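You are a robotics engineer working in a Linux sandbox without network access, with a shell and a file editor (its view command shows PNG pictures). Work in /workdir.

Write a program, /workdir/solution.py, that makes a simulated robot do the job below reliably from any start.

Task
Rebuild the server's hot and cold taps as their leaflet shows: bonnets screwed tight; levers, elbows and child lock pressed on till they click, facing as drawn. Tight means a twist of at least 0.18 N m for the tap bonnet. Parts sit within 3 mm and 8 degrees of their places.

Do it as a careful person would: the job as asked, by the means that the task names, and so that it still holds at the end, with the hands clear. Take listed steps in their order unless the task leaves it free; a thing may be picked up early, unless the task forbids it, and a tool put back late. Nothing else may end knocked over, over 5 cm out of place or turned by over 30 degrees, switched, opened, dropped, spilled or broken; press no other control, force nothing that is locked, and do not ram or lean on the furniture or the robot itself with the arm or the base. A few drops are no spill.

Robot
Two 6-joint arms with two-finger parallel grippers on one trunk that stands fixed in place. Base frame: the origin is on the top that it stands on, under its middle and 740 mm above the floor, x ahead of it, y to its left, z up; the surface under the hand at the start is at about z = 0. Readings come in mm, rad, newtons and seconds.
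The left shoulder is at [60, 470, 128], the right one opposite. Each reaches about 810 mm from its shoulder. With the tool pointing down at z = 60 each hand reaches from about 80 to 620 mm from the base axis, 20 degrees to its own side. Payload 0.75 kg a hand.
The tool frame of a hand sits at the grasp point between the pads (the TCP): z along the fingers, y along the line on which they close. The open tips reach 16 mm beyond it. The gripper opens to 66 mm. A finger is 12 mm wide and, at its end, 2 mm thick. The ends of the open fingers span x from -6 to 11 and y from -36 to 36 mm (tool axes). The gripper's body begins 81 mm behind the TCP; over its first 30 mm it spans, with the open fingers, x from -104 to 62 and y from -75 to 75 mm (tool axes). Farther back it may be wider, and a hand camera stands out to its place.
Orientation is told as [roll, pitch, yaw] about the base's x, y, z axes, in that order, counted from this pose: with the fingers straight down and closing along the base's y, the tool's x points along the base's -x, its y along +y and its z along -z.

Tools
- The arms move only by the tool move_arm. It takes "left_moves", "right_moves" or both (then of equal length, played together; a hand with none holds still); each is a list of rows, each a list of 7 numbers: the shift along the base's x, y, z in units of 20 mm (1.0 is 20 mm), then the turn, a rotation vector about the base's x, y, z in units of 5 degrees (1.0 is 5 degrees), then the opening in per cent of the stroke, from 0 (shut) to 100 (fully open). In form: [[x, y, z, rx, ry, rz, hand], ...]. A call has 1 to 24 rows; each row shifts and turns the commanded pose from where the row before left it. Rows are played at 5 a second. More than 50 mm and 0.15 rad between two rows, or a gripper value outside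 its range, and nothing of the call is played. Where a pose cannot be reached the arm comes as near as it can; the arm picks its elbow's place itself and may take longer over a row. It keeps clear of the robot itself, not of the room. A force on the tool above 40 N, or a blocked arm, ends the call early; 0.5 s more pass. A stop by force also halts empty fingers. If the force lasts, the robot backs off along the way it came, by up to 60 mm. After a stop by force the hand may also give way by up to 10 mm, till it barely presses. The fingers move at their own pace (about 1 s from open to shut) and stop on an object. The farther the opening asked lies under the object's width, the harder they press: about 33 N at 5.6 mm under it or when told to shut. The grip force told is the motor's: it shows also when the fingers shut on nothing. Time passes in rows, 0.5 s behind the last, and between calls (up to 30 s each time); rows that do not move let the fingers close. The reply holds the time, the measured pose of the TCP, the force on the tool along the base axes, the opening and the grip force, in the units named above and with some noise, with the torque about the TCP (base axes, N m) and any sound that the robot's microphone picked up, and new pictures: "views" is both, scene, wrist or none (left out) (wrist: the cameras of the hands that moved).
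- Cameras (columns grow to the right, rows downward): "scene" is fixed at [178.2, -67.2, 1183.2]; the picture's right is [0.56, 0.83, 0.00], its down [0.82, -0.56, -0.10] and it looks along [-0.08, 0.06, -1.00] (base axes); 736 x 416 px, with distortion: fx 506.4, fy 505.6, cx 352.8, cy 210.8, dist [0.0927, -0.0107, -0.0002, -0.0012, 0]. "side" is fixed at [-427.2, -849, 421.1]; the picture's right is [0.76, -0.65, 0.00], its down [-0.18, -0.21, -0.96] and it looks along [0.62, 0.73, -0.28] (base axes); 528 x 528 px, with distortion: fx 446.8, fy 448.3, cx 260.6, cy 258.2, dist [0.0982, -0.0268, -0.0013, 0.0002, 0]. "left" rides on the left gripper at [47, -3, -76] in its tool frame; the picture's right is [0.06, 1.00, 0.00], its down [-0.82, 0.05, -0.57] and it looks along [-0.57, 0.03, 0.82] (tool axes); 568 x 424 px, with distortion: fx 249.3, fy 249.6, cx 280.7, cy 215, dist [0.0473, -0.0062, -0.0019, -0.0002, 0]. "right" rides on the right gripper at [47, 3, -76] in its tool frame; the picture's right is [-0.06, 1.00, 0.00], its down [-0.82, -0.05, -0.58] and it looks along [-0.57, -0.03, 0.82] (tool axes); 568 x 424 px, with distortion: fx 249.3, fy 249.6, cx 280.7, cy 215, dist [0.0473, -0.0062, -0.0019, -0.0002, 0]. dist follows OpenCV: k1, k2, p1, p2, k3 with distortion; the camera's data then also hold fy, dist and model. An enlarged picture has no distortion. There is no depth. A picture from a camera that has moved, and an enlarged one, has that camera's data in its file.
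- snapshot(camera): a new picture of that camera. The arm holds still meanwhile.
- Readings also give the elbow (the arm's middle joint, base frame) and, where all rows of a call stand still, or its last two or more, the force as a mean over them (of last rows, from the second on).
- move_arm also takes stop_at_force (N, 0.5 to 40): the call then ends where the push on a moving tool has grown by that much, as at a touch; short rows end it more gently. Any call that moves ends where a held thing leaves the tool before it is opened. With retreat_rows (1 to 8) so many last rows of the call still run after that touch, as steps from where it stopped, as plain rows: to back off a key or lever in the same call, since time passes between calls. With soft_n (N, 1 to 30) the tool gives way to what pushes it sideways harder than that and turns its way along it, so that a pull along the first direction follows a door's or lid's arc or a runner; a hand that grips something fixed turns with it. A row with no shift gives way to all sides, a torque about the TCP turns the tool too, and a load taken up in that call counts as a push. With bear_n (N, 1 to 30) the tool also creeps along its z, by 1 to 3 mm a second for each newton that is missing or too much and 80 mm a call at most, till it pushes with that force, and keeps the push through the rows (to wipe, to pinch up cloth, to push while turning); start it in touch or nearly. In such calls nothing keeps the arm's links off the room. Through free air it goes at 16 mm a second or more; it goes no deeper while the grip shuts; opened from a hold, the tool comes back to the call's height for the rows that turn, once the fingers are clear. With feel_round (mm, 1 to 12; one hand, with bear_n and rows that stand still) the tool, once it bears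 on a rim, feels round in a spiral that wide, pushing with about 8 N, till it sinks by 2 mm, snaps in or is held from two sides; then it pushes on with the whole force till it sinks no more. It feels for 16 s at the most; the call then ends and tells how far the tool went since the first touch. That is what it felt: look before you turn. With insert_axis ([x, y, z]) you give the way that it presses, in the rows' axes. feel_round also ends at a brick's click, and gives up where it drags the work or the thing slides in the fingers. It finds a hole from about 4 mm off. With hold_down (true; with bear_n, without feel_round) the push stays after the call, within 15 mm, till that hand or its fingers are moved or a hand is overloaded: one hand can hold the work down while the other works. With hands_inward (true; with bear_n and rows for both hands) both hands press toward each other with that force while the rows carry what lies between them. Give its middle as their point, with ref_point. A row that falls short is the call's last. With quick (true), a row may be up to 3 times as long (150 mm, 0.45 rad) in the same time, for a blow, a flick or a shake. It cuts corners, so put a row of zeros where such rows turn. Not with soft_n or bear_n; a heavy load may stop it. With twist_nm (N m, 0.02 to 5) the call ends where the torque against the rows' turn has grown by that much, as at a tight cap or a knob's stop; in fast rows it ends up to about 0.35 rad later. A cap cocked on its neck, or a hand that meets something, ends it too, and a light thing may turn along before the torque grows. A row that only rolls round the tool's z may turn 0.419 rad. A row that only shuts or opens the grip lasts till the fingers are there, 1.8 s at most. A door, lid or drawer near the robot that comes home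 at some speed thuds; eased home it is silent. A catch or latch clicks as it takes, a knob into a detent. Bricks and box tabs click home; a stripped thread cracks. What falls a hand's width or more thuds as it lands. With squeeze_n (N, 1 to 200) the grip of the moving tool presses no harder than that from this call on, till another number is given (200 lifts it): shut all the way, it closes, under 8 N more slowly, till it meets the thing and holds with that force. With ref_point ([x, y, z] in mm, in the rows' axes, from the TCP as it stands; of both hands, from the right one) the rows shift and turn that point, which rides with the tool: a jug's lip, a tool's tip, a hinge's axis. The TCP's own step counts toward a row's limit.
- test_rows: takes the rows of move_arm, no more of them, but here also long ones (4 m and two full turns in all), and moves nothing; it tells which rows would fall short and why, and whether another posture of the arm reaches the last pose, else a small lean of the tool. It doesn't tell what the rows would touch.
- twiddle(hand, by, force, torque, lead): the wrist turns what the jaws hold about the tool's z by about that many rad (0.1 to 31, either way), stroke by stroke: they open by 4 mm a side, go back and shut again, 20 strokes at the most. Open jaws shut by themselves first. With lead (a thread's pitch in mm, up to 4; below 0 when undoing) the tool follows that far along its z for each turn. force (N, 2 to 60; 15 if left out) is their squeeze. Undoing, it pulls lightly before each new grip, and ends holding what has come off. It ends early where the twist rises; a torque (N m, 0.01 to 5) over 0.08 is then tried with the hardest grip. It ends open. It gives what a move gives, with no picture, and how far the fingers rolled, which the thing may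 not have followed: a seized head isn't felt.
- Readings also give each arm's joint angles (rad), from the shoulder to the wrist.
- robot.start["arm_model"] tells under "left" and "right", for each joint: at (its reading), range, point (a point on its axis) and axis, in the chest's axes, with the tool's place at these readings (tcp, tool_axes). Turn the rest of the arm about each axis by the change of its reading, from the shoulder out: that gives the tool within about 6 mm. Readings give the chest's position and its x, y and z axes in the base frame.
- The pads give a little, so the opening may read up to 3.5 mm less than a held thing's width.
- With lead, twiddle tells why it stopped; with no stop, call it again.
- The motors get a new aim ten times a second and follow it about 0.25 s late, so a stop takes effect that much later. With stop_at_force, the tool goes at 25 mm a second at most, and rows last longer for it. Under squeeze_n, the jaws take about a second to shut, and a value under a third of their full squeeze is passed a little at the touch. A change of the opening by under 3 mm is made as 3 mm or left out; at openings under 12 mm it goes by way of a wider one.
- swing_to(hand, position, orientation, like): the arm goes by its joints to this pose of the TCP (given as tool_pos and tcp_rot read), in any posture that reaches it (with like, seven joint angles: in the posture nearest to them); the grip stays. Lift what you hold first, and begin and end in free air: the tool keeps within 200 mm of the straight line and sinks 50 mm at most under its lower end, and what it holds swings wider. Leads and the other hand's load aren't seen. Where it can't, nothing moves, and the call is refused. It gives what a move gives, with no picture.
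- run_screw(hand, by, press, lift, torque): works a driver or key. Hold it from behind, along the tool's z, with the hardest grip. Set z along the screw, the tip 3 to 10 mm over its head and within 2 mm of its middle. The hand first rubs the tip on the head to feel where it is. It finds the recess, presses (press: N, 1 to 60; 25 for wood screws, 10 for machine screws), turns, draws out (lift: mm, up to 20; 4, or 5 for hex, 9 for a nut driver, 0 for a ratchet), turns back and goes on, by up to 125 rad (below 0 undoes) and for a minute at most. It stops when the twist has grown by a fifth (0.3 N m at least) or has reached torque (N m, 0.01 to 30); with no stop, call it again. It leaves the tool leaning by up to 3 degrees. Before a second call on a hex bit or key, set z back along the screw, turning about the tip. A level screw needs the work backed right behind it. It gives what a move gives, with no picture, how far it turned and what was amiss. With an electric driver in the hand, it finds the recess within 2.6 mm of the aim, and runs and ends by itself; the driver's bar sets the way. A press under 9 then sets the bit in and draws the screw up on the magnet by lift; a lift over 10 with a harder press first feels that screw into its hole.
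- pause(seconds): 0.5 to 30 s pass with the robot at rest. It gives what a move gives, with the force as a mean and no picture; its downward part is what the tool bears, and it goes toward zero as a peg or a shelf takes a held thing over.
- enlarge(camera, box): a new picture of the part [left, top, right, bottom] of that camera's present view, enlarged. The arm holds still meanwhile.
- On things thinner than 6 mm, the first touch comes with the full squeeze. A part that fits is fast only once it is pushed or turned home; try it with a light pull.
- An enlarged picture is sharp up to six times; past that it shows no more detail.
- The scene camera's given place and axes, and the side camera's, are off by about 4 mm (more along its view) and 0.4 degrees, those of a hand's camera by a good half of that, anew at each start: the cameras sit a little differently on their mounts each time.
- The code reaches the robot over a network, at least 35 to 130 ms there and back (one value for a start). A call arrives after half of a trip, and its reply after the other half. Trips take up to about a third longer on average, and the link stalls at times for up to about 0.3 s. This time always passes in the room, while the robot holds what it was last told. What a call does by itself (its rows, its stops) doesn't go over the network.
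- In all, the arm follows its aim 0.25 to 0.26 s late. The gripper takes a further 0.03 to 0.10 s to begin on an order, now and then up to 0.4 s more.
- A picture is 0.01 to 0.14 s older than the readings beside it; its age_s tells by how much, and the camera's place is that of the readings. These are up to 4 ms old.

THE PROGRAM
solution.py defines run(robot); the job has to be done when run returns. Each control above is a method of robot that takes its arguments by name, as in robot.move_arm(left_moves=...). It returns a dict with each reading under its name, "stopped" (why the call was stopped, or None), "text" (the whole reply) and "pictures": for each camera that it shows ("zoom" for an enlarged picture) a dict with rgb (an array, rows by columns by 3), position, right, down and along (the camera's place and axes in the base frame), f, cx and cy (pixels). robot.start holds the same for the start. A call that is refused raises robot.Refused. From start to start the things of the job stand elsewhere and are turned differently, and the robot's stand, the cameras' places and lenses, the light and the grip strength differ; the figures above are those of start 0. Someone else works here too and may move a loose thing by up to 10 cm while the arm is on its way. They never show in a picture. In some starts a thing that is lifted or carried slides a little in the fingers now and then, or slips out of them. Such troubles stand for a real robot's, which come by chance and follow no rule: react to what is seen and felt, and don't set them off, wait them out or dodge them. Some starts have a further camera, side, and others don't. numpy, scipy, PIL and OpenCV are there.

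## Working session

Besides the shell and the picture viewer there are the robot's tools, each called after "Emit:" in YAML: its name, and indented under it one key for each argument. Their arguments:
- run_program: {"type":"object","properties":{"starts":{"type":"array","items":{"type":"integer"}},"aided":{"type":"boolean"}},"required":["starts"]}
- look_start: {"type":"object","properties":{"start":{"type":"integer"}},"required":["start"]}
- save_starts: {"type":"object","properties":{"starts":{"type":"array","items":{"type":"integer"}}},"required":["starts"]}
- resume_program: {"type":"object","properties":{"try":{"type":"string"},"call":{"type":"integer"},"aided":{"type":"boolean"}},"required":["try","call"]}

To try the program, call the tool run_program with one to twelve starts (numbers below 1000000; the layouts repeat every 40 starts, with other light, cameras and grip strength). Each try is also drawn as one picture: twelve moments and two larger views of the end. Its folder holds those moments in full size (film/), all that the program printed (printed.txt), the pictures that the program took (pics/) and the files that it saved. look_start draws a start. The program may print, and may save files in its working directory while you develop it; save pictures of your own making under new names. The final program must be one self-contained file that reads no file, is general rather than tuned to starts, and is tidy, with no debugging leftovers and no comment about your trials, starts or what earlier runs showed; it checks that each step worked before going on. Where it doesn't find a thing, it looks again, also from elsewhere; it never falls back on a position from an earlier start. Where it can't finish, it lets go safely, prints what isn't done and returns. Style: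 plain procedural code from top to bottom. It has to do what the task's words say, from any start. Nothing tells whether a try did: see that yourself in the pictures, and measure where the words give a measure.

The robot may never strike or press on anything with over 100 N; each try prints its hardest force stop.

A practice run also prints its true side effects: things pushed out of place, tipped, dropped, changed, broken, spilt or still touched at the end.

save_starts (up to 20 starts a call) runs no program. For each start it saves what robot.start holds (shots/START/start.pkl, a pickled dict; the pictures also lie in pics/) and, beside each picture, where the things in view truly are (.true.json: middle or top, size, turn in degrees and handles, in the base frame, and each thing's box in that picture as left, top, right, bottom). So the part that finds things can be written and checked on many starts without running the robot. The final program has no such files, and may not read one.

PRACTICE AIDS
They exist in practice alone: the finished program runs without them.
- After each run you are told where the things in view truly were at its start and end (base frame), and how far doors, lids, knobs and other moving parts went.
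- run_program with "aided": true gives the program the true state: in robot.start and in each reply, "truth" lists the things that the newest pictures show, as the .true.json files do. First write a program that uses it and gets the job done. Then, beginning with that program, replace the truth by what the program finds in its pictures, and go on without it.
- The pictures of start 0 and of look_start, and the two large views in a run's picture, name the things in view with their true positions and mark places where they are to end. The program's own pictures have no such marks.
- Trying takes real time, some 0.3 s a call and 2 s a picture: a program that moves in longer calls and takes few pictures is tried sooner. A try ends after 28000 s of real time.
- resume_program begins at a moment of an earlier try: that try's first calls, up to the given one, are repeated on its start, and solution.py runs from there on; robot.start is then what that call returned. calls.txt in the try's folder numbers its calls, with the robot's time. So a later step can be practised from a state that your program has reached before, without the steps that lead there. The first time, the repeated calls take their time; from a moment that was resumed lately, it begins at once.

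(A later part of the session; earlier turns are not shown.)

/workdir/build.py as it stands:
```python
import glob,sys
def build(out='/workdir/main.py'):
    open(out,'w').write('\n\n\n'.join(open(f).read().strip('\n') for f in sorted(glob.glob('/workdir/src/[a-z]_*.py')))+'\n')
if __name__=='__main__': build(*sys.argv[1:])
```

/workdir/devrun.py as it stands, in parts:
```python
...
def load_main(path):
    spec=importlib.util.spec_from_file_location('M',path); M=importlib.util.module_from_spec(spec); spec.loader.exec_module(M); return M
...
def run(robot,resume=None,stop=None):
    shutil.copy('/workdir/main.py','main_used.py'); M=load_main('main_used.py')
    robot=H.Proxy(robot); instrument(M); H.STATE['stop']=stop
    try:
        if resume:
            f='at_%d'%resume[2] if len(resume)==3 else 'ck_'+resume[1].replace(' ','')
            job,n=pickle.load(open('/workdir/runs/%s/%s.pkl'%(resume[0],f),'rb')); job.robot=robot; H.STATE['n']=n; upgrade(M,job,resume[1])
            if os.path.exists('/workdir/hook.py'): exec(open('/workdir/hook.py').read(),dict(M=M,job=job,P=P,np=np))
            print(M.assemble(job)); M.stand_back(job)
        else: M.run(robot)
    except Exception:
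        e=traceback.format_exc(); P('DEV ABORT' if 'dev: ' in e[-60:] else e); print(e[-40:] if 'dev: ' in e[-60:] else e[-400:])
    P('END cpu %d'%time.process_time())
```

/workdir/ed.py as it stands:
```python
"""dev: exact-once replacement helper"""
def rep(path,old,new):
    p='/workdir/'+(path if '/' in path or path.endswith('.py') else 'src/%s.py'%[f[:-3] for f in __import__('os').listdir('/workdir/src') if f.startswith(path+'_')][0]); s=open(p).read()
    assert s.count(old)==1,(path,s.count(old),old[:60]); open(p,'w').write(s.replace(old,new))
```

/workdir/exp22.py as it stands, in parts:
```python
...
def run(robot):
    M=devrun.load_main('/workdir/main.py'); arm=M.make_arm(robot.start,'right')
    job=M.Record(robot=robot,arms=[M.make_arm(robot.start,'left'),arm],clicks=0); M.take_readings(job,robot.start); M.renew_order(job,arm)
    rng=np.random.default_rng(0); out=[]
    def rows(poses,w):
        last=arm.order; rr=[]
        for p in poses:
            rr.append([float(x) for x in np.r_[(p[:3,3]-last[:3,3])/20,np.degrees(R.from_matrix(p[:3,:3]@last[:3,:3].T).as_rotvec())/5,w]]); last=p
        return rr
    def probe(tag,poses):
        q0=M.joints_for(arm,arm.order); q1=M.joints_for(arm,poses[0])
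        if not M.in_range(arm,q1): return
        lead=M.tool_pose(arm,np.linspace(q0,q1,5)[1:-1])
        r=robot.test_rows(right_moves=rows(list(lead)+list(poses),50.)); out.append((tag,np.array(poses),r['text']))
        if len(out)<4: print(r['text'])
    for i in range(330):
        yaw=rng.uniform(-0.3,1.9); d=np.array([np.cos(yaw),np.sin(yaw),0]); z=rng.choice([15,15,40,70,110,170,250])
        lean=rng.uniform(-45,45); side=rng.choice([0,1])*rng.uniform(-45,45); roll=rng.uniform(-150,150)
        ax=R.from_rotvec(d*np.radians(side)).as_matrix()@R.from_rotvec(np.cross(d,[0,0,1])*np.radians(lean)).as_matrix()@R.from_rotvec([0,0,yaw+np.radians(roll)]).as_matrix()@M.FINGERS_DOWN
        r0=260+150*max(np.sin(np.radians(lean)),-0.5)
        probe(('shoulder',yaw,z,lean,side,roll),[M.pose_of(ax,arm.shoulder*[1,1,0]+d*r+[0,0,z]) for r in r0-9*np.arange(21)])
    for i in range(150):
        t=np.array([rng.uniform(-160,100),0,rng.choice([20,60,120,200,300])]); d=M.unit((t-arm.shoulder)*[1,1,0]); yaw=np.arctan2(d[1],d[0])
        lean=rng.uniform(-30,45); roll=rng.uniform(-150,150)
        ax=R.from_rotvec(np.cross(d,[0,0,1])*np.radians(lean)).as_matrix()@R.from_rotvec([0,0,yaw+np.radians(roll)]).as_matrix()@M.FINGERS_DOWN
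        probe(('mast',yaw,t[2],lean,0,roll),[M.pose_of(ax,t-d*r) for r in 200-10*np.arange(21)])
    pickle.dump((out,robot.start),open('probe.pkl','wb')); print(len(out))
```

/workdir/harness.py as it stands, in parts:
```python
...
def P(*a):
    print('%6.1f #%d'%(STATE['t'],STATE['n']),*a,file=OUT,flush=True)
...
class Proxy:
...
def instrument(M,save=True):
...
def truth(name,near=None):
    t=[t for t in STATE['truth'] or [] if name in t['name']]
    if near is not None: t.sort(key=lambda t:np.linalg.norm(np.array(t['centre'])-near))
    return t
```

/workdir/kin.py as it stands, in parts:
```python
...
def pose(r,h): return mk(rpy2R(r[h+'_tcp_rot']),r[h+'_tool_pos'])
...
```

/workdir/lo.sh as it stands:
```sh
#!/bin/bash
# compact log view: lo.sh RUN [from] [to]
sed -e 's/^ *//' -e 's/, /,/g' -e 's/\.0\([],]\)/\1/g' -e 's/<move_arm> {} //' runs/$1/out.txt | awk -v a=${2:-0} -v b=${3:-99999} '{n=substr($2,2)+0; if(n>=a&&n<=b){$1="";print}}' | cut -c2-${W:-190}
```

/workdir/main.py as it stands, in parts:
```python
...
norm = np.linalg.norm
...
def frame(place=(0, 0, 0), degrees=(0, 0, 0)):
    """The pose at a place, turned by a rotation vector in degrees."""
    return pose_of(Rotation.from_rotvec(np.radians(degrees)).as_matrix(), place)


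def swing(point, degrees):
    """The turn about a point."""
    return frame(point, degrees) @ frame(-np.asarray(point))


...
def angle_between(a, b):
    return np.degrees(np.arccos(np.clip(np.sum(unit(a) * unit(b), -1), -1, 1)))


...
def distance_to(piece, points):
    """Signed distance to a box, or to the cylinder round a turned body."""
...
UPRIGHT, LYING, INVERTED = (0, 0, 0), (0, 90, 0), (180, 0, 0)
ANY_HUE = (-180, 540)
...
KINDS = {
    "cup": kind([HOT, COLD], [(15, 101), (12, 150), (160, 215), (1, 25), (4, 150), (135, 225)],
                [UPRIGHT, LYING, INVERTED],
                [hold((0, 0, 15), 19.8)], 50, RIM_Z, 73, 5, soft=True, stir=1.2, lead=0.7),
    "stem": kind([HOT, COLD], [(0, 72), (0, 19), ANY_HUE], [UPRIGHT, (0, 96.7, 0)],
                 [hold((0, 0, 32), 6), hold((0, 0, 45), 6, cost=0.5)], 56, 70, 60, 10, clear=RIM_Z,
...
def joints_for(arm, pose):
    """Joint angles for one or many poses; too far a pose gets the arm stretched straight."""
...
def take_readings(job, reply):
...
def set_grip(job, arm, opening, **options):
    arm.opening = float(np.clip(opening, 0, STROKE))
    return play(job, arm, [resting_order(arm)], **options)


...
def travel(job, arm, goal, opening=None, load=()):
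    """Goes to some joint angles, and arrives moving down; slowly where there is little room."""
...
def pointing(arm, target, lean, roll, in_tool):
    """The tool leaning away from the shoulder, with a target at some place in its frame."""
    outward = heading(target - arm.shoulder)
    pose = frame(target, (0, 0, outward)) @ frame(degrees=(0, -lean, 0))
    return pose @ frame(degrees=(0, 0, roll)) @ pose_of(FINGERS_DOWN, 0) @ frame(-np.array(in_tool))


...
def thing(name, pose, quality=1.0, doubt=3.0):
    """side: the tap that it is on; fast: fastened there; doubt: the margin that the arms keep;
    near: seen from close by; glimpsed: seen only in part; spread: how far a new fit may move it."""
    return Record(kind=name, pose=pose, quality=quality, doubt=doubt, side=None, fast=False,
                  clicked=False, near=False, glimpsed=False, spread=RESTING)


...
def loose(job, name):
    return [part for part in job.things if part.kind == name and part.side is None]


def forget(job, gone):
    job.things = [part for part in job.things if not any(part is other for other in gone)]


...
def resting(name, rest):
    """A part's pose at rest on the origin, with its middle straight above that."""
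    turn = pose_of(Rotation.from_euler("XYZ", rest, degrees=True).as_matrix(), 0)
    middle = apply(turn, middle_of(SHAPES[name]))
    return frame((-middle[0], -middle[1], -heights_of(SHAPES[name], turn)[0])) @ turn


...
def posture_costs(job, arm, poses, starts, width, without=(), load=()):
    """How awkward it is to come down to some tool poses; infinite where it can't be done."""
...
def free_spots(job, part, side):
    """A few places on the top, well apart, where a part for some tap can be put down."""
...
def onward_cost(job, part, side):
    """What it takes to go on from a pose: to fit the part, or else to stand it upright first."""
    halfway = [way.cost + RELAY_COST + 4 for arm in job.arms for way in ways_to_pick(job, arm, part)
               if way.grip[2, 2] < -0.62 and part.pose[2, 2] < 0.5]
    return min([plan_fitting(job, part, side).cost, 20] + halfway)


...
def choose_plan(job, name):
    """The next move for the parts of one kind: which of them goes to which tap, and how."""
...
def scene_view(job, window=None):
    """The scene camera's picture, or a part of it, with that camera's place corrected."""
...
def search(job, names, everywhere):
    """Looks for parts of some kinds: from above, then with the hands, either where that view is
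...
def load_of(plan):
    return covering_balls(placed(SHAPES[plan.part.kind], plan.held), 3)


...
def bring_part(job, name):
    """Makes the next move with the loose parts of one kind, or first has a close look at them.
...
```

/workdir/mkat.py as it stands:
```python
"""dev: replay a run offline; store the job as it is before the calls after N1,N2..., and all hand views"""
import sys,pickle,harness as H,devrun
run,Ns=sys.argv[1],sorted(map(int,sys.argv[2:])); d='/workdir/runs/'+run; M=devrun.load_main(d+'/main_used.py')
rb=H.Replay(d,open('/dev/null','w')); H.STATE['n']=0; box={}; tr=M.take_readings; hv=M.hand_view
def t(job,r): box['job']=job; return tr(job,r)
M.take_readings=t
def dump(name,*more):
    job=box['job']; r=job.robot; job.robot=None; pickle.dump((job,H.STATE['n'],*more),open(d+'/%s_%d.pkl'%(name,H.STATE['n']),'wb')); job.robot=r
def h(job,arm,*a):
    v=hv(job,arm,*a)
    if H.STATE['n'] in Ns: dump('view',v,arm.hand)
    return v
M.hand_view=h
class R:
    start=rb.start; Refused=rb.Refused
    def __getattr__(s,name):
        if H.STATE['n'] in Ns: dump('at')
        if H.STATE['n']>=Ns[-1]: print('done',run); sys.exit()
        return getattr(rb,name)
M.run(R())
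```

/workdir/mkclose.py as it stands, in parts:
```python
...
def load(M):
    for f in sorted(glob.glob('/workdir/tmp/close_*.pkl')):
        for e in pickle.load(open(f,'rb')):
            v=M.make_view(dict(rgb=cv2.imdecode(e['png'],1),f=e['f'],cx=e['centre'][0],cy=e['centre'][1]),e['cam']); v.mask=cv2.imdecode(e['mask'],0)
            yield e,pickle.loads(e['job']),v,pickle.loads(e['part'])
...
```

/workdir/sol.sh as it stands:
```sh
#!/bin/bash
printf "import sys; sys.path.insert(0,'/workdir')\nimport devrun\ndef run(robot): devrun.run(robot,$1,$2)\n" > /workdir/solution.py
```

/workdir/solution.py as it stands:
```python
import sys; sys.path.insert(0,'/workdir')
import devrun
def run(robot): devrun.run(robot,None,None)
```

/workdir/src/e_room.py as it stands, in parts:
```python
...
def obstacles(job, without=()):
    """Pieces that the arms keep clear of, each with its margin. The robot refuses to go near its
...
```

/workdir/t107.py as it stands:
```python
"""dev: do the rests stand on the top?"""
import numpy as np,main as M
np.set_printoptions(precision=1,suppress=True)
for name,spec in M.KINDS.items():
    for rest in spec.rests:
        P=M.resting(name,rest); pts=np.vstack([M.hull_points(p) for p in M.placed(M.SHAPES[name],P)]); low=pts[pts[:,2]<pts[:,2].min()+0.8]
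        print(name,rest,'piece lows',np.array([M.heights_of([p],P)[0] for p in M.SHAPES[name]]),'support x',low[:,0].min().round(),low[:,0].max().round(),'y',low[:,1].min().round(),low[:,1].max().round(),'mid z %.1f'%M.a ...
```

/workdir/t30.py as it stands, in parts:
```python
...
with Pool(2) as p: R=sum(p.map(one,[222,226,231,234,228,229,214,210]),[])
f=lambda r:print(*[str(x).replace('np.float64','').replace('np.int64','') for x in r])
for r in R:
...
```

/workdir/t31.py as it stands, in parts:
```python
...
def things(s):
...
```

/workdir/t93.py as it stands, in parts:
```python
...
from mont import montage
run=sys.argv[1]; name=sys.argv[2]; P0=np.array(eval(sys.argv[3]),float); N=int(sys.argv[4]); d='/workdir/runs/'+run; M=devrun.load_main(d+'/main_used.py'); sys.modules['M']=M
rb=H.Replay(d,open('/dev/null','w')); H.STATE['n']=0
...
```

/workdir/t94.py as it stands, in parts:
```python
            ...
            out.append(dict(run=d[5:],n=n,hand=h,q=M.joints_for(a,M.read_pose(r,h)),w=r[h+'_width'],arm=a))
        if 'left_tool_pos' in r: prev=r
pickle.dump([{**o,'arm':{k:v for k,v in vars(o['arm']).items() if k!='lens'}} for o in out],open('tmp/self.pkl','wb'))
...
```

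```bash
cd /workdir && cat > tmp/e.py <<'EOF'
from ed import rep
rep('b','''[UPRIGHT, (180, -tilt, 0), (90, 0, -2.5), (-90, 0, 2.5)],''','''[UPRIGHT, (180, tilt, 0), (90, 0, -2.5), (-90, 0, 2.5)],''')
rep('b','''95, 108.2, 97, 15, round=False, top=(18.8, 13))''','''95, 108.2, 97, 15, round=False, top=(18.8, 13), topples=[(0, -52, 0), (0, -66, 0)])''')
rep('b','''    seat, mouth, let_go: its''','''    topples: slants from which it falls upright, for a part that can't be turned over otherwise.
    seat, mouth, let_go: its''')
rep('b','''    usual = dict(usual=1, x=0.0, round=True, soft=False, clear=mouth, stir=0.6, lead=0.0, short=0.0,
                 lean=29, cant=np.eye(4), by_feel=False, opens=8, top=None, grey=ANY_HUE in colour)
''','''    usual = dict(usual=1, topples=[], x=0.0, round=True, soft=False, clear=mouth, stir=0.6,
                 lead=0.0, short=0.0, lean=29, cant=np.eye(4), by_feel=False, opens=8, top=None,
                 grey=ANY_HUE in colour)
''')
rep('h','''    for rest, places, good_enough in choices if''','''    choices += [(slant, spots, 60) for slant in KINDS[name].topples if part.pose[2, 2] < -0.5]
    for rest, places, good_enough in choices if''')
rep('l','''            if not bring_part(job, name):
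                return f"No grip reaches the {name}."
''','''            if not bring_part(job, name):
                setbacks[name] += 1
                forget(job, loose(job, name))
                job.dropped.add(name)
''')
rep('l','''f"The {name} would not go home."''','''f"The {name} could not be fitted."''')
rep('k','''(6.5 if part.clicked else 2.5)''','''(5.5 if part.clicked else 2.5)''')
EOF
./py tmp/e.py && python build.py && ./py t107.py | grep lever; ./py mkat.py 067_start1078 785 | tail -1; cat > t108.py <<'EOF'
"""dev: plans for inverted levers"""
import sys,pickle,numpy as np,main as M,time
sys.modules['M']=M; np.set_printoptions(precision=2,suppress=True)
job,_=pickle.load(open('runs/067_start1078/at_785.pkl','rb')); job.failed_grips=[]
rng=np.random.default_rng(1)
for k in range(12):
    name=('red lever','blue lever')[k%2]; M.forget(job,M.loose(job,name)); 
    while True:
        p=np.r_[rng.uniform(80,460),rng.uniform(-380,380),0]
        if min(M.distance_to(pc,p+[0,0,5]) for pc,_ in M.obstacles(job))>45: break
    turn=rng.uniform(0,360)
    job.things.append(M.thing(name,M.frame(p,(0,0,turn))@M.resting(name,M.KINDS[name].rests[1]))); t0=time.time()
    pl=M.choose_plan(job,name); M.forget(job,M.loose(job,name))
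    print(name,p.round(),int(turn),pl and (round(pl.cost,1),pl.arm.hand,pl.way.sort,int(M.angle_between(pl.target.poses[0,:3,2],[0,0,1]))),round(time.time()-t0,1),flush=True)
EOF
./py t108.py | sed 's/np.float64//g'
```

```text
red lever (0, 0, 0) piece lows [ 0.2  0.1  0.  19. ] support x -31.0 31.0 y -13.0 13.0 mid z 13.0
red lever (180, 18, 0) piece lows [4.7 5.9 0.  0.9] support x -31.0 -31.0 y -13.0 13.0 mid z 7.5
red lever (90, 0, -2.5) piece lows [0.7 3.1 0.  8.7] support x -24.0 20.0 y -6.0 13.0 mid z 12.5
red lever (-90, 0, 2.5) piece lows [0.7 3.1 0.  8.7] support x -24.0 20.0 y -13.0 6.0 mid z 12.5
blue lever (0, 0, 0) piece lows [0.2 0.1 0. ] support x -31.0 31.0 y -13.0 13.0 mid z 9.5
blue lever (180, 12.5, 0) piece lows [0.7 4.1 0. ] support x -30.0 11.0 y -13.0 13.0 mid z 8.0
blue lever (90, 0, -2.5) piece lows [0.7 3.1 0. ] support x -24.0 20.0 y -10.0 9.0 mid z 12.5
blue lever (-90, 0, 2.5) piece lows [0.7 3.1 0. ] support x -24.0 20.0 y -9.0 10.0 mid z 12.5
done 067_start1078
Still running in the background as job /tmp/bash_jobs.1000/9e4d41395bf1 (pid 18993).
```

```bash
tail -13 /tmp/bash_jobs.1000/9e4d41395bf1/stdout; cat /tmp/bash_jobs.1000/9e4d41395bf1/stderr
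```

```text
red lever (-90, 0, 2.5) piece lows [0.7 3.1 0.  8.7] support x -24.0 20.0 y -13.0 6.0 mid z 12.5
blue lever (0, 0, 0) piece lows [0.2 0.1 0. ] support x -31.0 31.0 y -13.0 13.0 mid z 9.5
blue lever (180, 12.5, 0) piece lows [0.7 4.1 0. ] support x -30.0 11.0 y -13.0 13.0 mid z 8.0
blue lever (90, 0, -2.5) piece lows [0.7 3.1 0. ] support x -24.0 20.0 y -10.0 9.0 mid z 12.5
blue lever (-90, 0, 2.5) piece lows [0.7 3.1 0. ] support x -24.0 20.0 y -9.0 10.0 mid z 12.5
done 067_start1078
red lever [274. 342.   0.] 51 ((14.1), 'left', (0, (-112.5), 0), 51) 68.3
blue lever [241. 249.   0.] 147 ((18.3), 'left', (0, (-127.5), 0), 65) 99.9
red lever [205. 219.   0.] 109 ((25.6), 'left', (0, (-112.5), 0), 51) 61.4
blue lever [ 252. -278.    0.] 145 ((14.2), 'right', (0, (112.5), 0), 51) 64.6
red lever [ 157. -181.    0.] 270 ((20.8), 'right', (0, (-112.5), 0), 51) 72.1
blue lever [187. -11.   0.] 353 ((13.8), 'right', (0, (127.5), 0), 65) 87.6
red lever [ 286. -170.    0.] 57 None 98.4
```

```bash
cd /workdir && cat > tmp/e.py <<'EOF'
from ed import rep
rep('b','''(5, 43)], 18),''','''(5, 43)], 17),''')
rep('b','''(240, 305)], 12.5),''','''(240, 305)], 12),''')
rep('h','''    choices += [(slant, spots, 60) for slant in KINDS[name].topples if part.pose[2, 2] < -0.5]
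''','''    toppling = KINDS[name].topples and part.pose[2, 2] < -0.5
    if toppling:
        choices = [(rest, spots, 30) for rest in KINDS[name].topples + KINDS[name].rests[1:2]]
''')
rep('h','''                    onward = onward_cost(others, thing(name, poses[-1]), side)
''','''                    onward = 10 if toppling else onward_cost(others, thing(name, poses[-1]), side)
''')
EOF
./py tmp/e.py && python build.py && ./py t108.py | sed 's/np.float64//g'
```

```text
red lever [274. 342.   0.] 51 ((20.8), 'left', (0, (112.5), 0), 51) 1.5
blue lever [241. 249.   0.] 147 ((24.9), 'left', (0, (-127.5), 0), 65) 1.2
red lever [205. 219.   0.] 109 ((23.0), 'left', (0, (127.5), 0), 65) 1.3
blue lever [ 252. -278.    0.] 145 ((21.7), 'right', (0, (112.5), 0), 51) 1.2
red lever [ 157. -181.    0.] 270 ((21.7), 'right', (0, (127.5), 0), 65) 1.3
blue lever [187. -11.   0.] 353 ((19.6), 'right', (0, (127.5), 0), 65) 2.2
red lever [ 286. -170.    0.] 57 ((13.1), 'right', (0, (-165.0), 0), 163) 0.5
blue lever [124.  94.   0.] 279 ((25.6), 'right', (0, (112.5), 0), 51) 0.9
red lever [313. 317.   0.] 14 ((20.6), 'left', (0, (112.5), 0), 51) 1.2
blue lever [104. 107.   0.] 306 ((21.7), 'left', (0, (112.5), 0), 51) 1.8
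red lever [ 305. -182.    0.] 302 ((21.4), 'right', (0, (112.5), 0), 51) 1.1
blue lever [111. 270.   0.] 310 ((19.3), 'right', (0, (112.5), 0), 65) 1.4
```

```bash
cd /workdir && ./sol.sh "('067_start1078','red lever',785)" "'blue lever'"
```

```text
(no output)
```

Emit:
resume_program:
  try: "runs/067_start1078"
  call: 785
  aided: true

```text
start 1078: the program ran to its end; ended at 1445 s after 120 calls; force stops 0; side effects: none; picture: runs/068_start1078/film.png
truly, at the start (base frame, mm): valve cup middle [503.0, 333.0, 10.0], turned -112.0 degrees; valve stem middle [503.0, -127.0, 26.0], turned 47.0 degrees; valve spring middle [384.0, 328.0, 8.0], turned -60.0 degrees; sealing ring middle [406.0, 259.0, 21.0], turned -98.0 degrees; valve cup middle [445.0, -154.0, 10.0], turned -7.0 degrees; valve stem middle [292.0, -241.0, 26.0], turned -10.0 degrees; valve spring middle [228.0, -360.0, 8.0], turned -137.0 degrees; sealing ring middle [360.0, -332.0, 21.0], turned -116.0 degrees; tap bonnet middle [511.0, 44.0, 12.0], turned -113.0 degrees; red tap lever middle [117.0, -187.0, 13.0], turned -78.0 degrees; inlet elbow middle [304.0, 296.0, 8.0], turned 111.0 degrees; tap bonnet middle [249.0, 79.0, 12.0], turned 134.0 degrees; blue tap lever middle [189.0, 181.0, 10.0], turned -166.0 degrees; inlet elbow middle [205.0, 4.0, 8.0], turned 83.0 degrees; child lock button middle [467.0, -327.0, 7.0], turned 18.0 degrees; tap parts block middle [399.0, 212.0, 10.0], turned -98.0 degrees
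truly, at the end (base frame, mm): valve cup middle [342.0, 38.0, 60.0], turned -161.0 degrees; valve stem middle [342.0, 38.0, 82.0], turned 62.0 degrees; valve spring middle [342.0, 37.0, 81.0], turned -71.0 degrees; sealing ring middle [342.0, 38.0, 69.0], turned -112.0 degrees; valve cup middle [342.0, -58.0, 60.0], turned 14.0 degrees; valve stem middle [342.0, -58.0, 82.0], turned 8.0 degrees; valve spring middle [341.0, -58.0, 81.0], turned -102.0 degrees; sealing ring middle [342.0, -58.0, 69.0], turned -64.0 degrees; tap bonnet middle [342.0, 38.0, 83.0], turned 73.0 degrees; red tap lever middle [322.0, 38.0, 108.0], turned -90.0 degrees; inlet elbow middle [414.0, -58.0, 78.0], turned -91.0 degrees; tap bonnet middle [342.0, -58.0, 83.0], turned 118.0 degrees; blue tap lever middle [189.0, 181.0, 10.0], turned -166.0 degrees; inlet elbow middle [414.0, 38.0, 78.0], turned -90.0 degrees; child lock button middle [467.0, -327.0, 7.0], turned 18.0 degrees; tap parts block middle [381.0, -288.0, 10.0], turned -116.0 degrees
None
```

```bash
cd /workdir && W=170 ./lo.sh 068_start1078 | head -60
```

```text
#785 STEP red lever cpu 1
#788 closer red lever[117,-186,13] q1.00 -> ['red lever[122,-137,7] q0.97 up-1.0n'] pic1
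#788 == red lever[122,-137,7] q0.97 up-1.0n side None right cost 21.0 3.8 sort [0,112,0] q [1,0.5,1.8,0.6,1.5,-2.5]
#792 look True q0.75 col0.97 d [0.9,0.7,-0.7] pic2
#794 look True q0.74 col0.73 d [-0.7,-0.3,-0.7] pic3
#796 grip w21.1 f13.1 miss [0.6,0.3]
#798 stopped in row 5 (right hand): the held thing left the tool [cmd=meas]
#799 NOT HELD q0.13 w0.0 d [0,-0,0] [0,0,0] pic4 TRUE [119,-132] z[-14,29] yaw108 tilt163
#799 PUT BACK red lever
#804 MOVE FAILED
#807 closer red lever[122,-137,6] q1.00 up-1.0 -> ['red lever[120,-131,6] q0.94 up-1.0n'] pic5
#807 == red lever[120,-131,6] q0.94 up-1.0n side None right cost 24.9 7.8 sort [0,112,0] q [1,0.6,1.6,0.5,1.6,-2.6]
#810 look True q0.77 col0.96 d [0.6,0.6,-1.1] pic6
#812 look True q0.78 col0.74 d [-0.2,-0.5,-0.1] pic7
#815 grip w21.4 f13.2 miss [0.8,0.9]
#818 held q0.89 w21.4 d [-0.5,-0,0.9] [0,0,-1] pic8
#822 held q0.88 w21.4 d [0.5,0,-1.5] [0,0,0] pic9
#827 put down [140,-89,41] TRUE [129,-96] z[0,26] yaw-61 tilt0
#830 closer red lever[120,-100,33] q1.00 up0.6 -> ['red lever[130,-95,13] q1.04n'] pic10
#830 == red lever[130,-95,13] q1.04n side 1 left cost 0.9 0.7 sort [0,0,0] q [-1.4,0.9,0.9,0,1.4,-1.6]
#836 look True q0.91 col1.00 d [0.5,-5,1.5] pic11
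#838 look True q0.88 col1.00 d [0.1,0.2,-0.2] pic12
#844 grip w21.1 f12.1 miss [0.5,0.6]
#847 held q0.90 w21.1 d [-0.2,0,0.4] [0,0,0] pic13
#850 held q0.92 w21.1 d [0,0,0] [0,0,0] pic14
#852 held q0.91 w21.1 d [-0,0,-0] [0,0,0] pic15
#854 lowered True us q0.86 [-1.2,-0.9,0.2] from [-0.1,0.4,-0.8] to [-0.2,0.6,-1.8] dF [-1,3,-1] w21.1 lean 0
#860 INSPECT red lever 1 True q0.87 col0.99 [0.1,-0,0.9] tilt5 turn-2 us q0.77 [-0.6,-0.8,0.7] pic16 TRUE [321,39] z[92,124] yaw-92 tilt6
#867 down on red lever left h22.8 roll0 True us q0.82 [-0.9,-1.2,-0.2]
#869 play True tipz 114.7 [-2.1,4.1,-4.5]
#870 play True tipz 117.2 [-2.8,5.6,-4.5]
#871 heard: snap
#871 play True tipz 117.1 [-2.4,4.9,-4.4]
#872 PRESSED red lever True clicked True
#875 INSPECT red lever 1 True q0.88 col1.00 [0.1,0,-1.4] tilt0 turn-15 us q0.76 [-0.6,-0.9,0.7] pic17 TRUE [322,43] z[95,121] yaw-105 tilt0
#880 down on red lever left h7.6 roll40 True us q0.79 [-0.9,-0.8,-0.2]
#883 heard: pop
#884 twist 40..56 lag -0.002 w20.9 [-0.06,-0.05,-0.03] [-0.6,-0.1,-1.3]
#890 INSPECT red lever 1 True q0.86 col0.99 [0.2,0,0.9] tilt5 turn0 us q0.77 [-0.9,-0.9,0.5] pic18 TRUE [321,38] z[92,124] yaw-90 tilt6
#897 down on red lever left h22.8 roll0 True us q0.83 [-0.9,-0.5,0.3]
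#899 heard: snap
#899 play True tipz 111.8 [-3.5,6.2,-0.2]
#900 PRESSED red lever True clicked True
#903 INSPECT red lever 1 True q0.86 col1.00 [0.1,-0,-1.4] tilt0 turn0 us q0.77 [-0.6,-0.9,1.6] pic19 TRUE [322,38] z[95,121] yaw-90 tilt0
#903 STEP blue lever cpu 39
#903 ASSEMBLED None
#905 END cpu 39
```

```bash
cd /workdir && grep -h " == " runs/0[3-6]*/out.txt | grep " up" | sed -E 's/.*== ([a-z ]+)\[.* up(-?[0-9.]+)n? side (\S+).*/\1 \2 \3/' | sed -E 's/ -?1$/ tap/' | sort | uniq -c
```

```text
      1 bonnet -0.0 None
      1 bonnet -1.0 None
      4 bonnet 0.0 None
      1 bonnet 0.1 None
      1 bonnet 0.5 tap
      1 cup 0.8 tap
    273 elbow -0.0 None
      3 elbow -0.0 tap
     58 elbow 0.0 None
      1 elbow 0.9 None
      1 elbow 0.9 tap
      1 lock 0.9 tap
      2 red lever -1.0 None
      1 spring -0.0 None
      5 spring -0.0 tap
      3 spring 0.0 None
      5 spring 0.0 tap
      1 spring 0.5 tap
```

```bash
cd /workdir && cat > dropper.py <<'EOF'
"""dev only: lets parts fall on purpose, to practise finding and righting them"""
import sys; sys.path.insert(0,'/workdir')
import numpy as np, shutil, traceback, time, devrun, harness as H
from harness import P
def run(robot,drops,fit_them):
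    shutil.copy('/workdir/main.py','main_used.py'); M=devrun.load_main('main_used.py')
    robot=H.Proxy(robot); devrun.instrument(M); H.STATE['stop']=None; devrun.LOOKS=10**6
    rng=np.random.default_rng(int(abs(robot.start['left_tool_pos'][0]*10+robot.start['right_tool_pos'][1]*70))); left=dict(drops); done=set()
    insert=M.insert; search=M.search; ktd=M.kinds_to_do; n=dict()
    def ins(job,plan):
        k=plan.part.kind; arm=plan.arm
        if left.get(k,0)>0:
            left[k]-=1; spots=M.free_spots(job,plan.part,plan.target.side); rng.shuffle(spots)
            for spot in spots*5:
                a=rng.uniform(0,6.3); tilt=rng.uniform(25,55)*np.array([np.cos(a),np.sin(a),0])
                pose=M.swing(spot+[0,0,rng.uniform(70,130)],tilt); base=M.pointing(arm,spot+[0,0,rng.uniform(70,130)],0,rng.uniform(-90,90),M.PINCH)
                pose=M.swing(base[:3,3],tilt)@base
                if M.posture_costs(job,arm,pose[None],pose[None],30)[0]<6 and M.travel(job,arm,M.joints_for(arm,pose),load=M.load_of(plan)):
                    M.set_grip(job,arm,plan.way.width+25); M.take_readings(job,job.robot.pause(seconds=1.5)); M.set_grip(job,arm,0); M.scene_view(job)
                    t=sorted(H.truth(devrun.NAMES[k],spot),key=lambda t:np.linalg.norm(np.subtract(t['centre'],spot)))
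                    P('DROPPED',k,'at',devrun.r0(spot),[(devrun.r0(x['centre']),x['tilt']) for x in t[:1]]); return False
            P('no drop pose')
        if fit_them: return insert(job,plan)
        P('READY',k); done.add(k); return False
    def srch(job,names,everywhere):
        if len(names)==1:
            n[names[0]]=n.get(names[0],0)+everywhere
            if n[names[0]]>1: P('GIVEN UP',names[0]); done.add(names[0]); return
        return search(job,names,everywhere)
    def kinds(job):
        t=[k for k in ktd(job) if k in drops and k not in done]
        return t
    M.insert=ins; M.search=srch; M.kinds_to_do=kinds; asm=M.assemble
    def assemble(job):
        while kinds(job):
            k=kinds(job)[0]; M.kinds_to_do=lambda job:[x for x in kinds(job) if x==k]
            r=asm(job)
            if r: done.add(k)
    M.assemble=assemble
    try: M.run(robot)
    except Exception:
        e=traceback.format_exc(); P(e); print(e[-400:])
    P('END cpu %d'%time.process_time())
EOF
cat > solution.py <<'EOF'
import sys; sys.path.insert(0,'/workdir')
import dropper
def run(robot): dropper.run(robot,{'cup':4,'stem':4,'spring':2},True)
EOF
grep -n "def truth" -A12 harness.py; grep -n "def pointing" -A10 src/f_calibration.py
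```

```text
77:def truth(name,near=None):
78-    t=[t for t in STATE['truth'] or [] if name in t['name']]
79-    if near is not None: t.sort(key=lambda t:np.linalg.norm(np.array(t['centre'])-near))
80-    return t
21:def pointing(arm, target, lean, roll, in_tool):
22-    """The tool leaning away from the shoulder, with a target at some place in its frame."""
23-    outward = heading(target - arm.shoulder)
24-    pose = frame(target, (0, 0, outward)) @ frame(degrees=(0, -lean, 0))
25-    return pose @ frame(degrees=(0, 0, roll)) @ pose_of(FINGERS_DOWN, 0) @ frame(-np.array(in_tool))
26-
27-
28-def sight_unit(job, arm, first):
29-    """Where the hand's camera sees the tap unit, with the weights of that measurement."""
30-    view = hand_view(job, arm, None if first else unit_corners(job))
31-    about = job.unit @ UNIT_MIDDLE
```

Emit:
run_program:
  starts: [1089,1090,1091,1092]
  aided: true

```text
start 1089: the program ran to its end; ended at 2755 s after 1359 calls; force stops 0; side effects: none; picture: runs/069_start1089/film.png
truly, at the start (base frame, mm): valve cup middle [74.0, 343.0, 10.0], turned -105.0 degrees; valve stem middle [352.0, 198.0, 26.0], turned 107.0 degrees; valve spring middle [315.0, 52.0, 8.0], turned 88.0 degrees; sealing ring middle [270.0, 299.0, 21.0], turned -104.0 degrees; valve cup middle [179.0, 167.0, 10.0], turned 150.0 degrees; valve stem middle [66.0, 37.0, 26.0], turned 77.0 degrees; valve spring middle [117.0, -240.0, 8.0], turned -131.0 degrees; sealing ring middle [237.0, -278.0, 21.0], turned -69.0 degrees; tap bonnet middle [57.0, 94.0, 12.0], turned 60.0 degrees; red tap lever middle [385.0, -284.0, 13.0], turned 12.0 degrees; inlet elbow middle [163.0, 267.0, 8.0], turned 165.0 degrees; tap bonnet middle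 [-11.0, -215.0, 12.0], turned 111.0 degrees; blue tap lever middle [339.0, 135.0, 10.0], turned 166.0 degrees; inlet elbow middle [66.0, -193.0, 8.0], turned 57.0 degrees; child lock button middle [124.0, 97.0, 7.0], turned 146.0 degrees; tap leaflet middle [485.0, -9.0, 133.0], turned -87.0 degrees
truly, at the end (base frame, mm): valve cup middle [432.0, 345.0, 10.0], turned 121.0 degrees; valve stem middle [190.0, 40.0, 76.0], turned -14.0 degrees; valve spring middle [190.0, 40.0, 75.0], turned 67.0 degrees; sealing ring middle [270.0, 299.0, 21.0], turned -104.0 degrees; valve cup middle [110.0, 182.0, 10.0], turned -147.0 degrees; valve stem middle [192.0, -56.0, 76.0], turned 164.0 degrees; valve spring middle [192.0, -55.0, 75.0], turned 113.0 degrees; sealing ring middle [237.0, -278.0, 21.0], turned -69.0 degrees; tap bonnet middle [57.0, 94.0, 12.0], turned 60.0 degrees; red tap lever middle [385.0, -284.0, 13.0], turned 12.0 degrees; inlet elbow middle [163.0, 267.0, 8.0], turned 165.0 degrees; tap bonnet middle [-11.0, -215.0, 12.0], turned 111.0 degrees; blue tap lever middle [339.0, 135.0, 10.0], turned 166.0 degrees; inlet elbow middle [66.0, -193.0, 8.0], turned 57.0 degrees; child lock button middle [121.0, 97.0, 7.0], turned 146.0 degrees; tap parts block middle [259.0, 253.0, 10.0], turned -104.0 degrees
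Both taps are rebuilt.

start 1090: the program ran to its end; ended at 1901 s after 968 calls; force stops 0; side effects: none; picture: runs/069_start1090/film.png
truly, at the start (base frame, mm): valve cup middle [449.0, -41.0, 10.0], turned 28.0 degrees; valve stem middle [412.0, 205.0, 26.0], turned -106.0 degrees; valve spring middle [290.0, 11.0, 12.0], turned 97.0 degrees; sealing ring middle [313.0, 255.0, 21.0], turned -94.0 degrees; valve cup middle [213.0, -24.0, 10.0], turned -90.0 degrees; valve stem middle [418.0, 51.0, 26.0], turned 81.0 degrees; valve spring middle [113.0, -324.0, 8.0], turned 80.0 degrees; sealing ring middle [409.0, -275.0, 21.0], turned -111.0 degrees; tap bonnet middle [189.0, 79.0, 12.0], turned -119.0 degrees; red tap lever middle [283.0, -268.0, 13.0], turned 49.0 degrees; inlet elbow middle [428.0, 133.0, 8.0], turned 168.0 degrees; tap bonnet middle [217.0, -440.0, 12.0], turned 104.0 degrees; blue tap lever middle [414.0, 366.0, 10.0], turned -171.0 degrees; inlet elbow middle [51.0, -149.0, 8.0], turned -12.0 degrees; child lock button middle [329.0, -438.0, 7.0], turned 167.0 degrees; tap parts block middle [310.0, 207.0, 10.0], turned -94.0 degrees
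truly, at the end (base frame, mm): valve cup middle [142.0, -44.0, 10.0], turned -97.0 degrees; valve stem middle [292.0, -14.0, 76.0], turned -95.0 degrees; valve spring middle [292.0, -14.0, 75.0], turned 25.0 degrees; sealing ring middle [313.0, 255.0, 21.0], turned -94.0 degrees; valve cup middle [137.0, -173.0, 10.0], turned 136.0 degrees; valve stem middle [294.0, -105.0, 76.0], turned -29.0 degrees; valve spring middle [293.0, -105.0, 75.0], turned 137.0 degrees; sealing ring middle [409.0, -275.0, 21.0], turned -111.0 degrees; tap bonnet middle [189.0, 79.0, 12.0], turned -119.0 degrees; red tap lever middle [283.0, -268.0, 13.0], turned 49.0 degrees; inlet elbow middle [428.0, 133.0, 8.0], turned 168.0 degrees; tap bonnet middle [217.0, -440.0, 12.0], turned 104.0 degrees; blue tap lever middle [414.0, 366.0, 10.0], turned -171.0 degrees; inlet elbow middle [51.0, -149.0, 8.0], turned -12.0 degrees; child lock button middle [329.0, -438.0, 7.0], turned 167.0 degrees; tap parts block middle [310.0, 207.0, 10.0], turned -94.0 degrees
Both taps are rebuilt.

start 1091: the program ran to its end; ended at 2879 s after 1411 calls; force stops 0; side effects: none; picture: runs/069_start1091/film.png
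truly, at the start (base frame, mm): valve cup middle [251.0, -49.0, 10.0], turned 152.0 degrees; valve stem middle [235.0, -10.0, 26.0], turned -164.0 degrees; valve spring middle [257.0, -117.0, 8.0], turned 34.0 degrees; sealing ring middle [412.0, 206.0, 21.0], turned -71.0 degrees; valve cup middle [43.0, -303.0, 10.0], turned -55.0 degrees; valve stem middle [317.0, -346.0, 26.0], turned -66.0 degrees; valve spring middle [389.0, -207.0, 8.0], turned 79.0 degrees; sealing ring middle [418.0, -393.0, 21.0], turned -89.0 degrees; tap bonnet middle [330.0, 162.0, 12.0], turned -32.0 degrees; red tap lever middle [132.0, -264.0, 13.0], turned -63.0 degrees; inlet elbow middle [231.0, 37.0, 8.0], turned -124.0 degrees; tap bonnet middle [285.0, -418.0, 12.0], turned 150.0 degrees; blue tap lever middle [498.0, -37.0, 10.0], turned 125.0 degrees; inlet elbow middle [138.0, -121.0, 8.0], turned -112.0 degrees; child lock button middle [341.0, -288.0, 7.0], turned 0.0 degrees; tap parts block middle [427.0, 160.0, 10.0], turned -71.0 degrees
truly, at the end (base frame, mm): valve cup middle [342.0, -108.0, 60.0], turned -67.0 degrees; valve stem middle [341.0, -12.0, 76.0], turned -122.0 degrees; valve spring middle [341.0, -12.0, 75.0], turned 113.0 degrees; sealing ring middle [412.0, 206.0, 21.0], turned -71.0 degrees; valve cup middle [-4.0, -69.0, 10.0], turned -152.0 degrees; valve stem middle [342.0, -108.0, 82.0], turned 60.0 degrees; valve spring middle [341.0, -108.0, 81.0], turned 52.0 degrees; sealing ring middle [418.0, -393.0, 21.0], turned -89.0 degrees; tap bonnet middle [330.0, 162.0, 12.0], turned -32.0 degrees; red tap lever middle [132.0, -264.0, 13.0], turned -63.0 degrees; inlet elbow middle [231.0, 37.0, 8.0], turned -124.0 degrees; tap bonnet middle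 [285.0, -418.0, 12.0], turned 150.0 degrees; blue tap lever middle [498.0, -37.0, 10.0], turned 125.0 degrees; inlet elbow middle [138.0, -121.0, 8.0], turned -112.0 degrees; child lock button middle [341.0, -288.0, 7.0], turned 0.0 degrees; tap parts block middle [417.0, -345.0, 10.0], turned -89.0 degrees
Both taps are rebuilt.

start 1092: the program ran to its end; ended at 2957 s after 1444 calls; force stops 1, the hardest at 42 N; side effects: none; picture: runs/069_start1092/film.png
truly, at the start (base frame, mm): valve cup middle [370.0, 149.0, 10.0], turned -44.0 degrees; valve stem middle [475.0, 237.0, 26.0], turned -108.0 degrees; valve spring middle [270.0, 9.0, 12.0], turned 53.0 degrees; sealing ring middle [251.0, 315.0, 21.0], turned -69.0 degrees; valve cup middle [346.0, -154.0, 10.0], turned -13.0 degrees; valve stem middle [2.0, -215.0, 26.0], turned 23.0 degrees; valve spring middle [201.0, -371.0, 8.0], turned -116.0 degrees; sealing ring middle [261.0, -275.0, 21.0], turned -76.0 degrees; tap bonnet middle [69.0, 79.0, 12.0], turned 121.0 degrees; red tap lever middle [146.0, -69.0, 13.0], turned 152.0 degrees; inlet elbow middle [134.0, 63.0, 8.0], turned 100.0 degrees; tap bonnet middle [71.0, -70.0, 12.0], turned 107.0 degrees; blue tap lever middle [94.0, 319.0, 10.0], turned -156.0 degrees; inlet elbow middle [156.0, -228.0, 8.0], turned 51.0 degrees; child lock button middle [255.0, -362.0, 7.0], turned 48.0 degrees; tap leaflet middle [497.0, -117.0, 133.0], turned -96.0 degrees
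truly, at the end (base frame, mm): valve cup middle [97.0, 3.0, 10.0], turned -29.0 degrees; valve stem middle [240.0, -59.0, 76.0], turned 56.0 degrees; valve spring middle [240.0, 40.0, 75.0], turned 96.0 degrees; sealing ring middle [251.0, 315.0, 21.0], turned -69.0 degrees; valve cup middle [42.0, 82.0, 10.0], turned -42.0 degrees; valve stem middle [241.0, 40.0, 76.0], turned 105.0 degrees; valve spring middle [240.0, -60.0, 75.0], turned 25.0 degrees; sealing ring middle [261.0, -275.0, 21.0], turned -76.0 degrees; tap bonnet middle [71.0, 68.0, 12.0], turned 132.0 degrees; red tap lever middle [146.0, -69.0, 13.0], turned 152.0 degrees; inlet elbow middle [134.0, 63.0, 8.0], turned 100.0 degrees; tap bonnet middle [71.0, -70.0, 12.0], turned 107.0 degrees; blue tap lever middle [94.0, 319.0, 10.0], turned -156.0 degrees; inlet elbow middle [156.0, -228.0, 8.0], turned 51.0 degrees; child lock button middle [255.0, -362.0, 7.0], turned 48.0 degrees; tap parts block middle [268.0, 270.0, 10.0], turned -69.0 degrees
Both taps are rebuilt.
```

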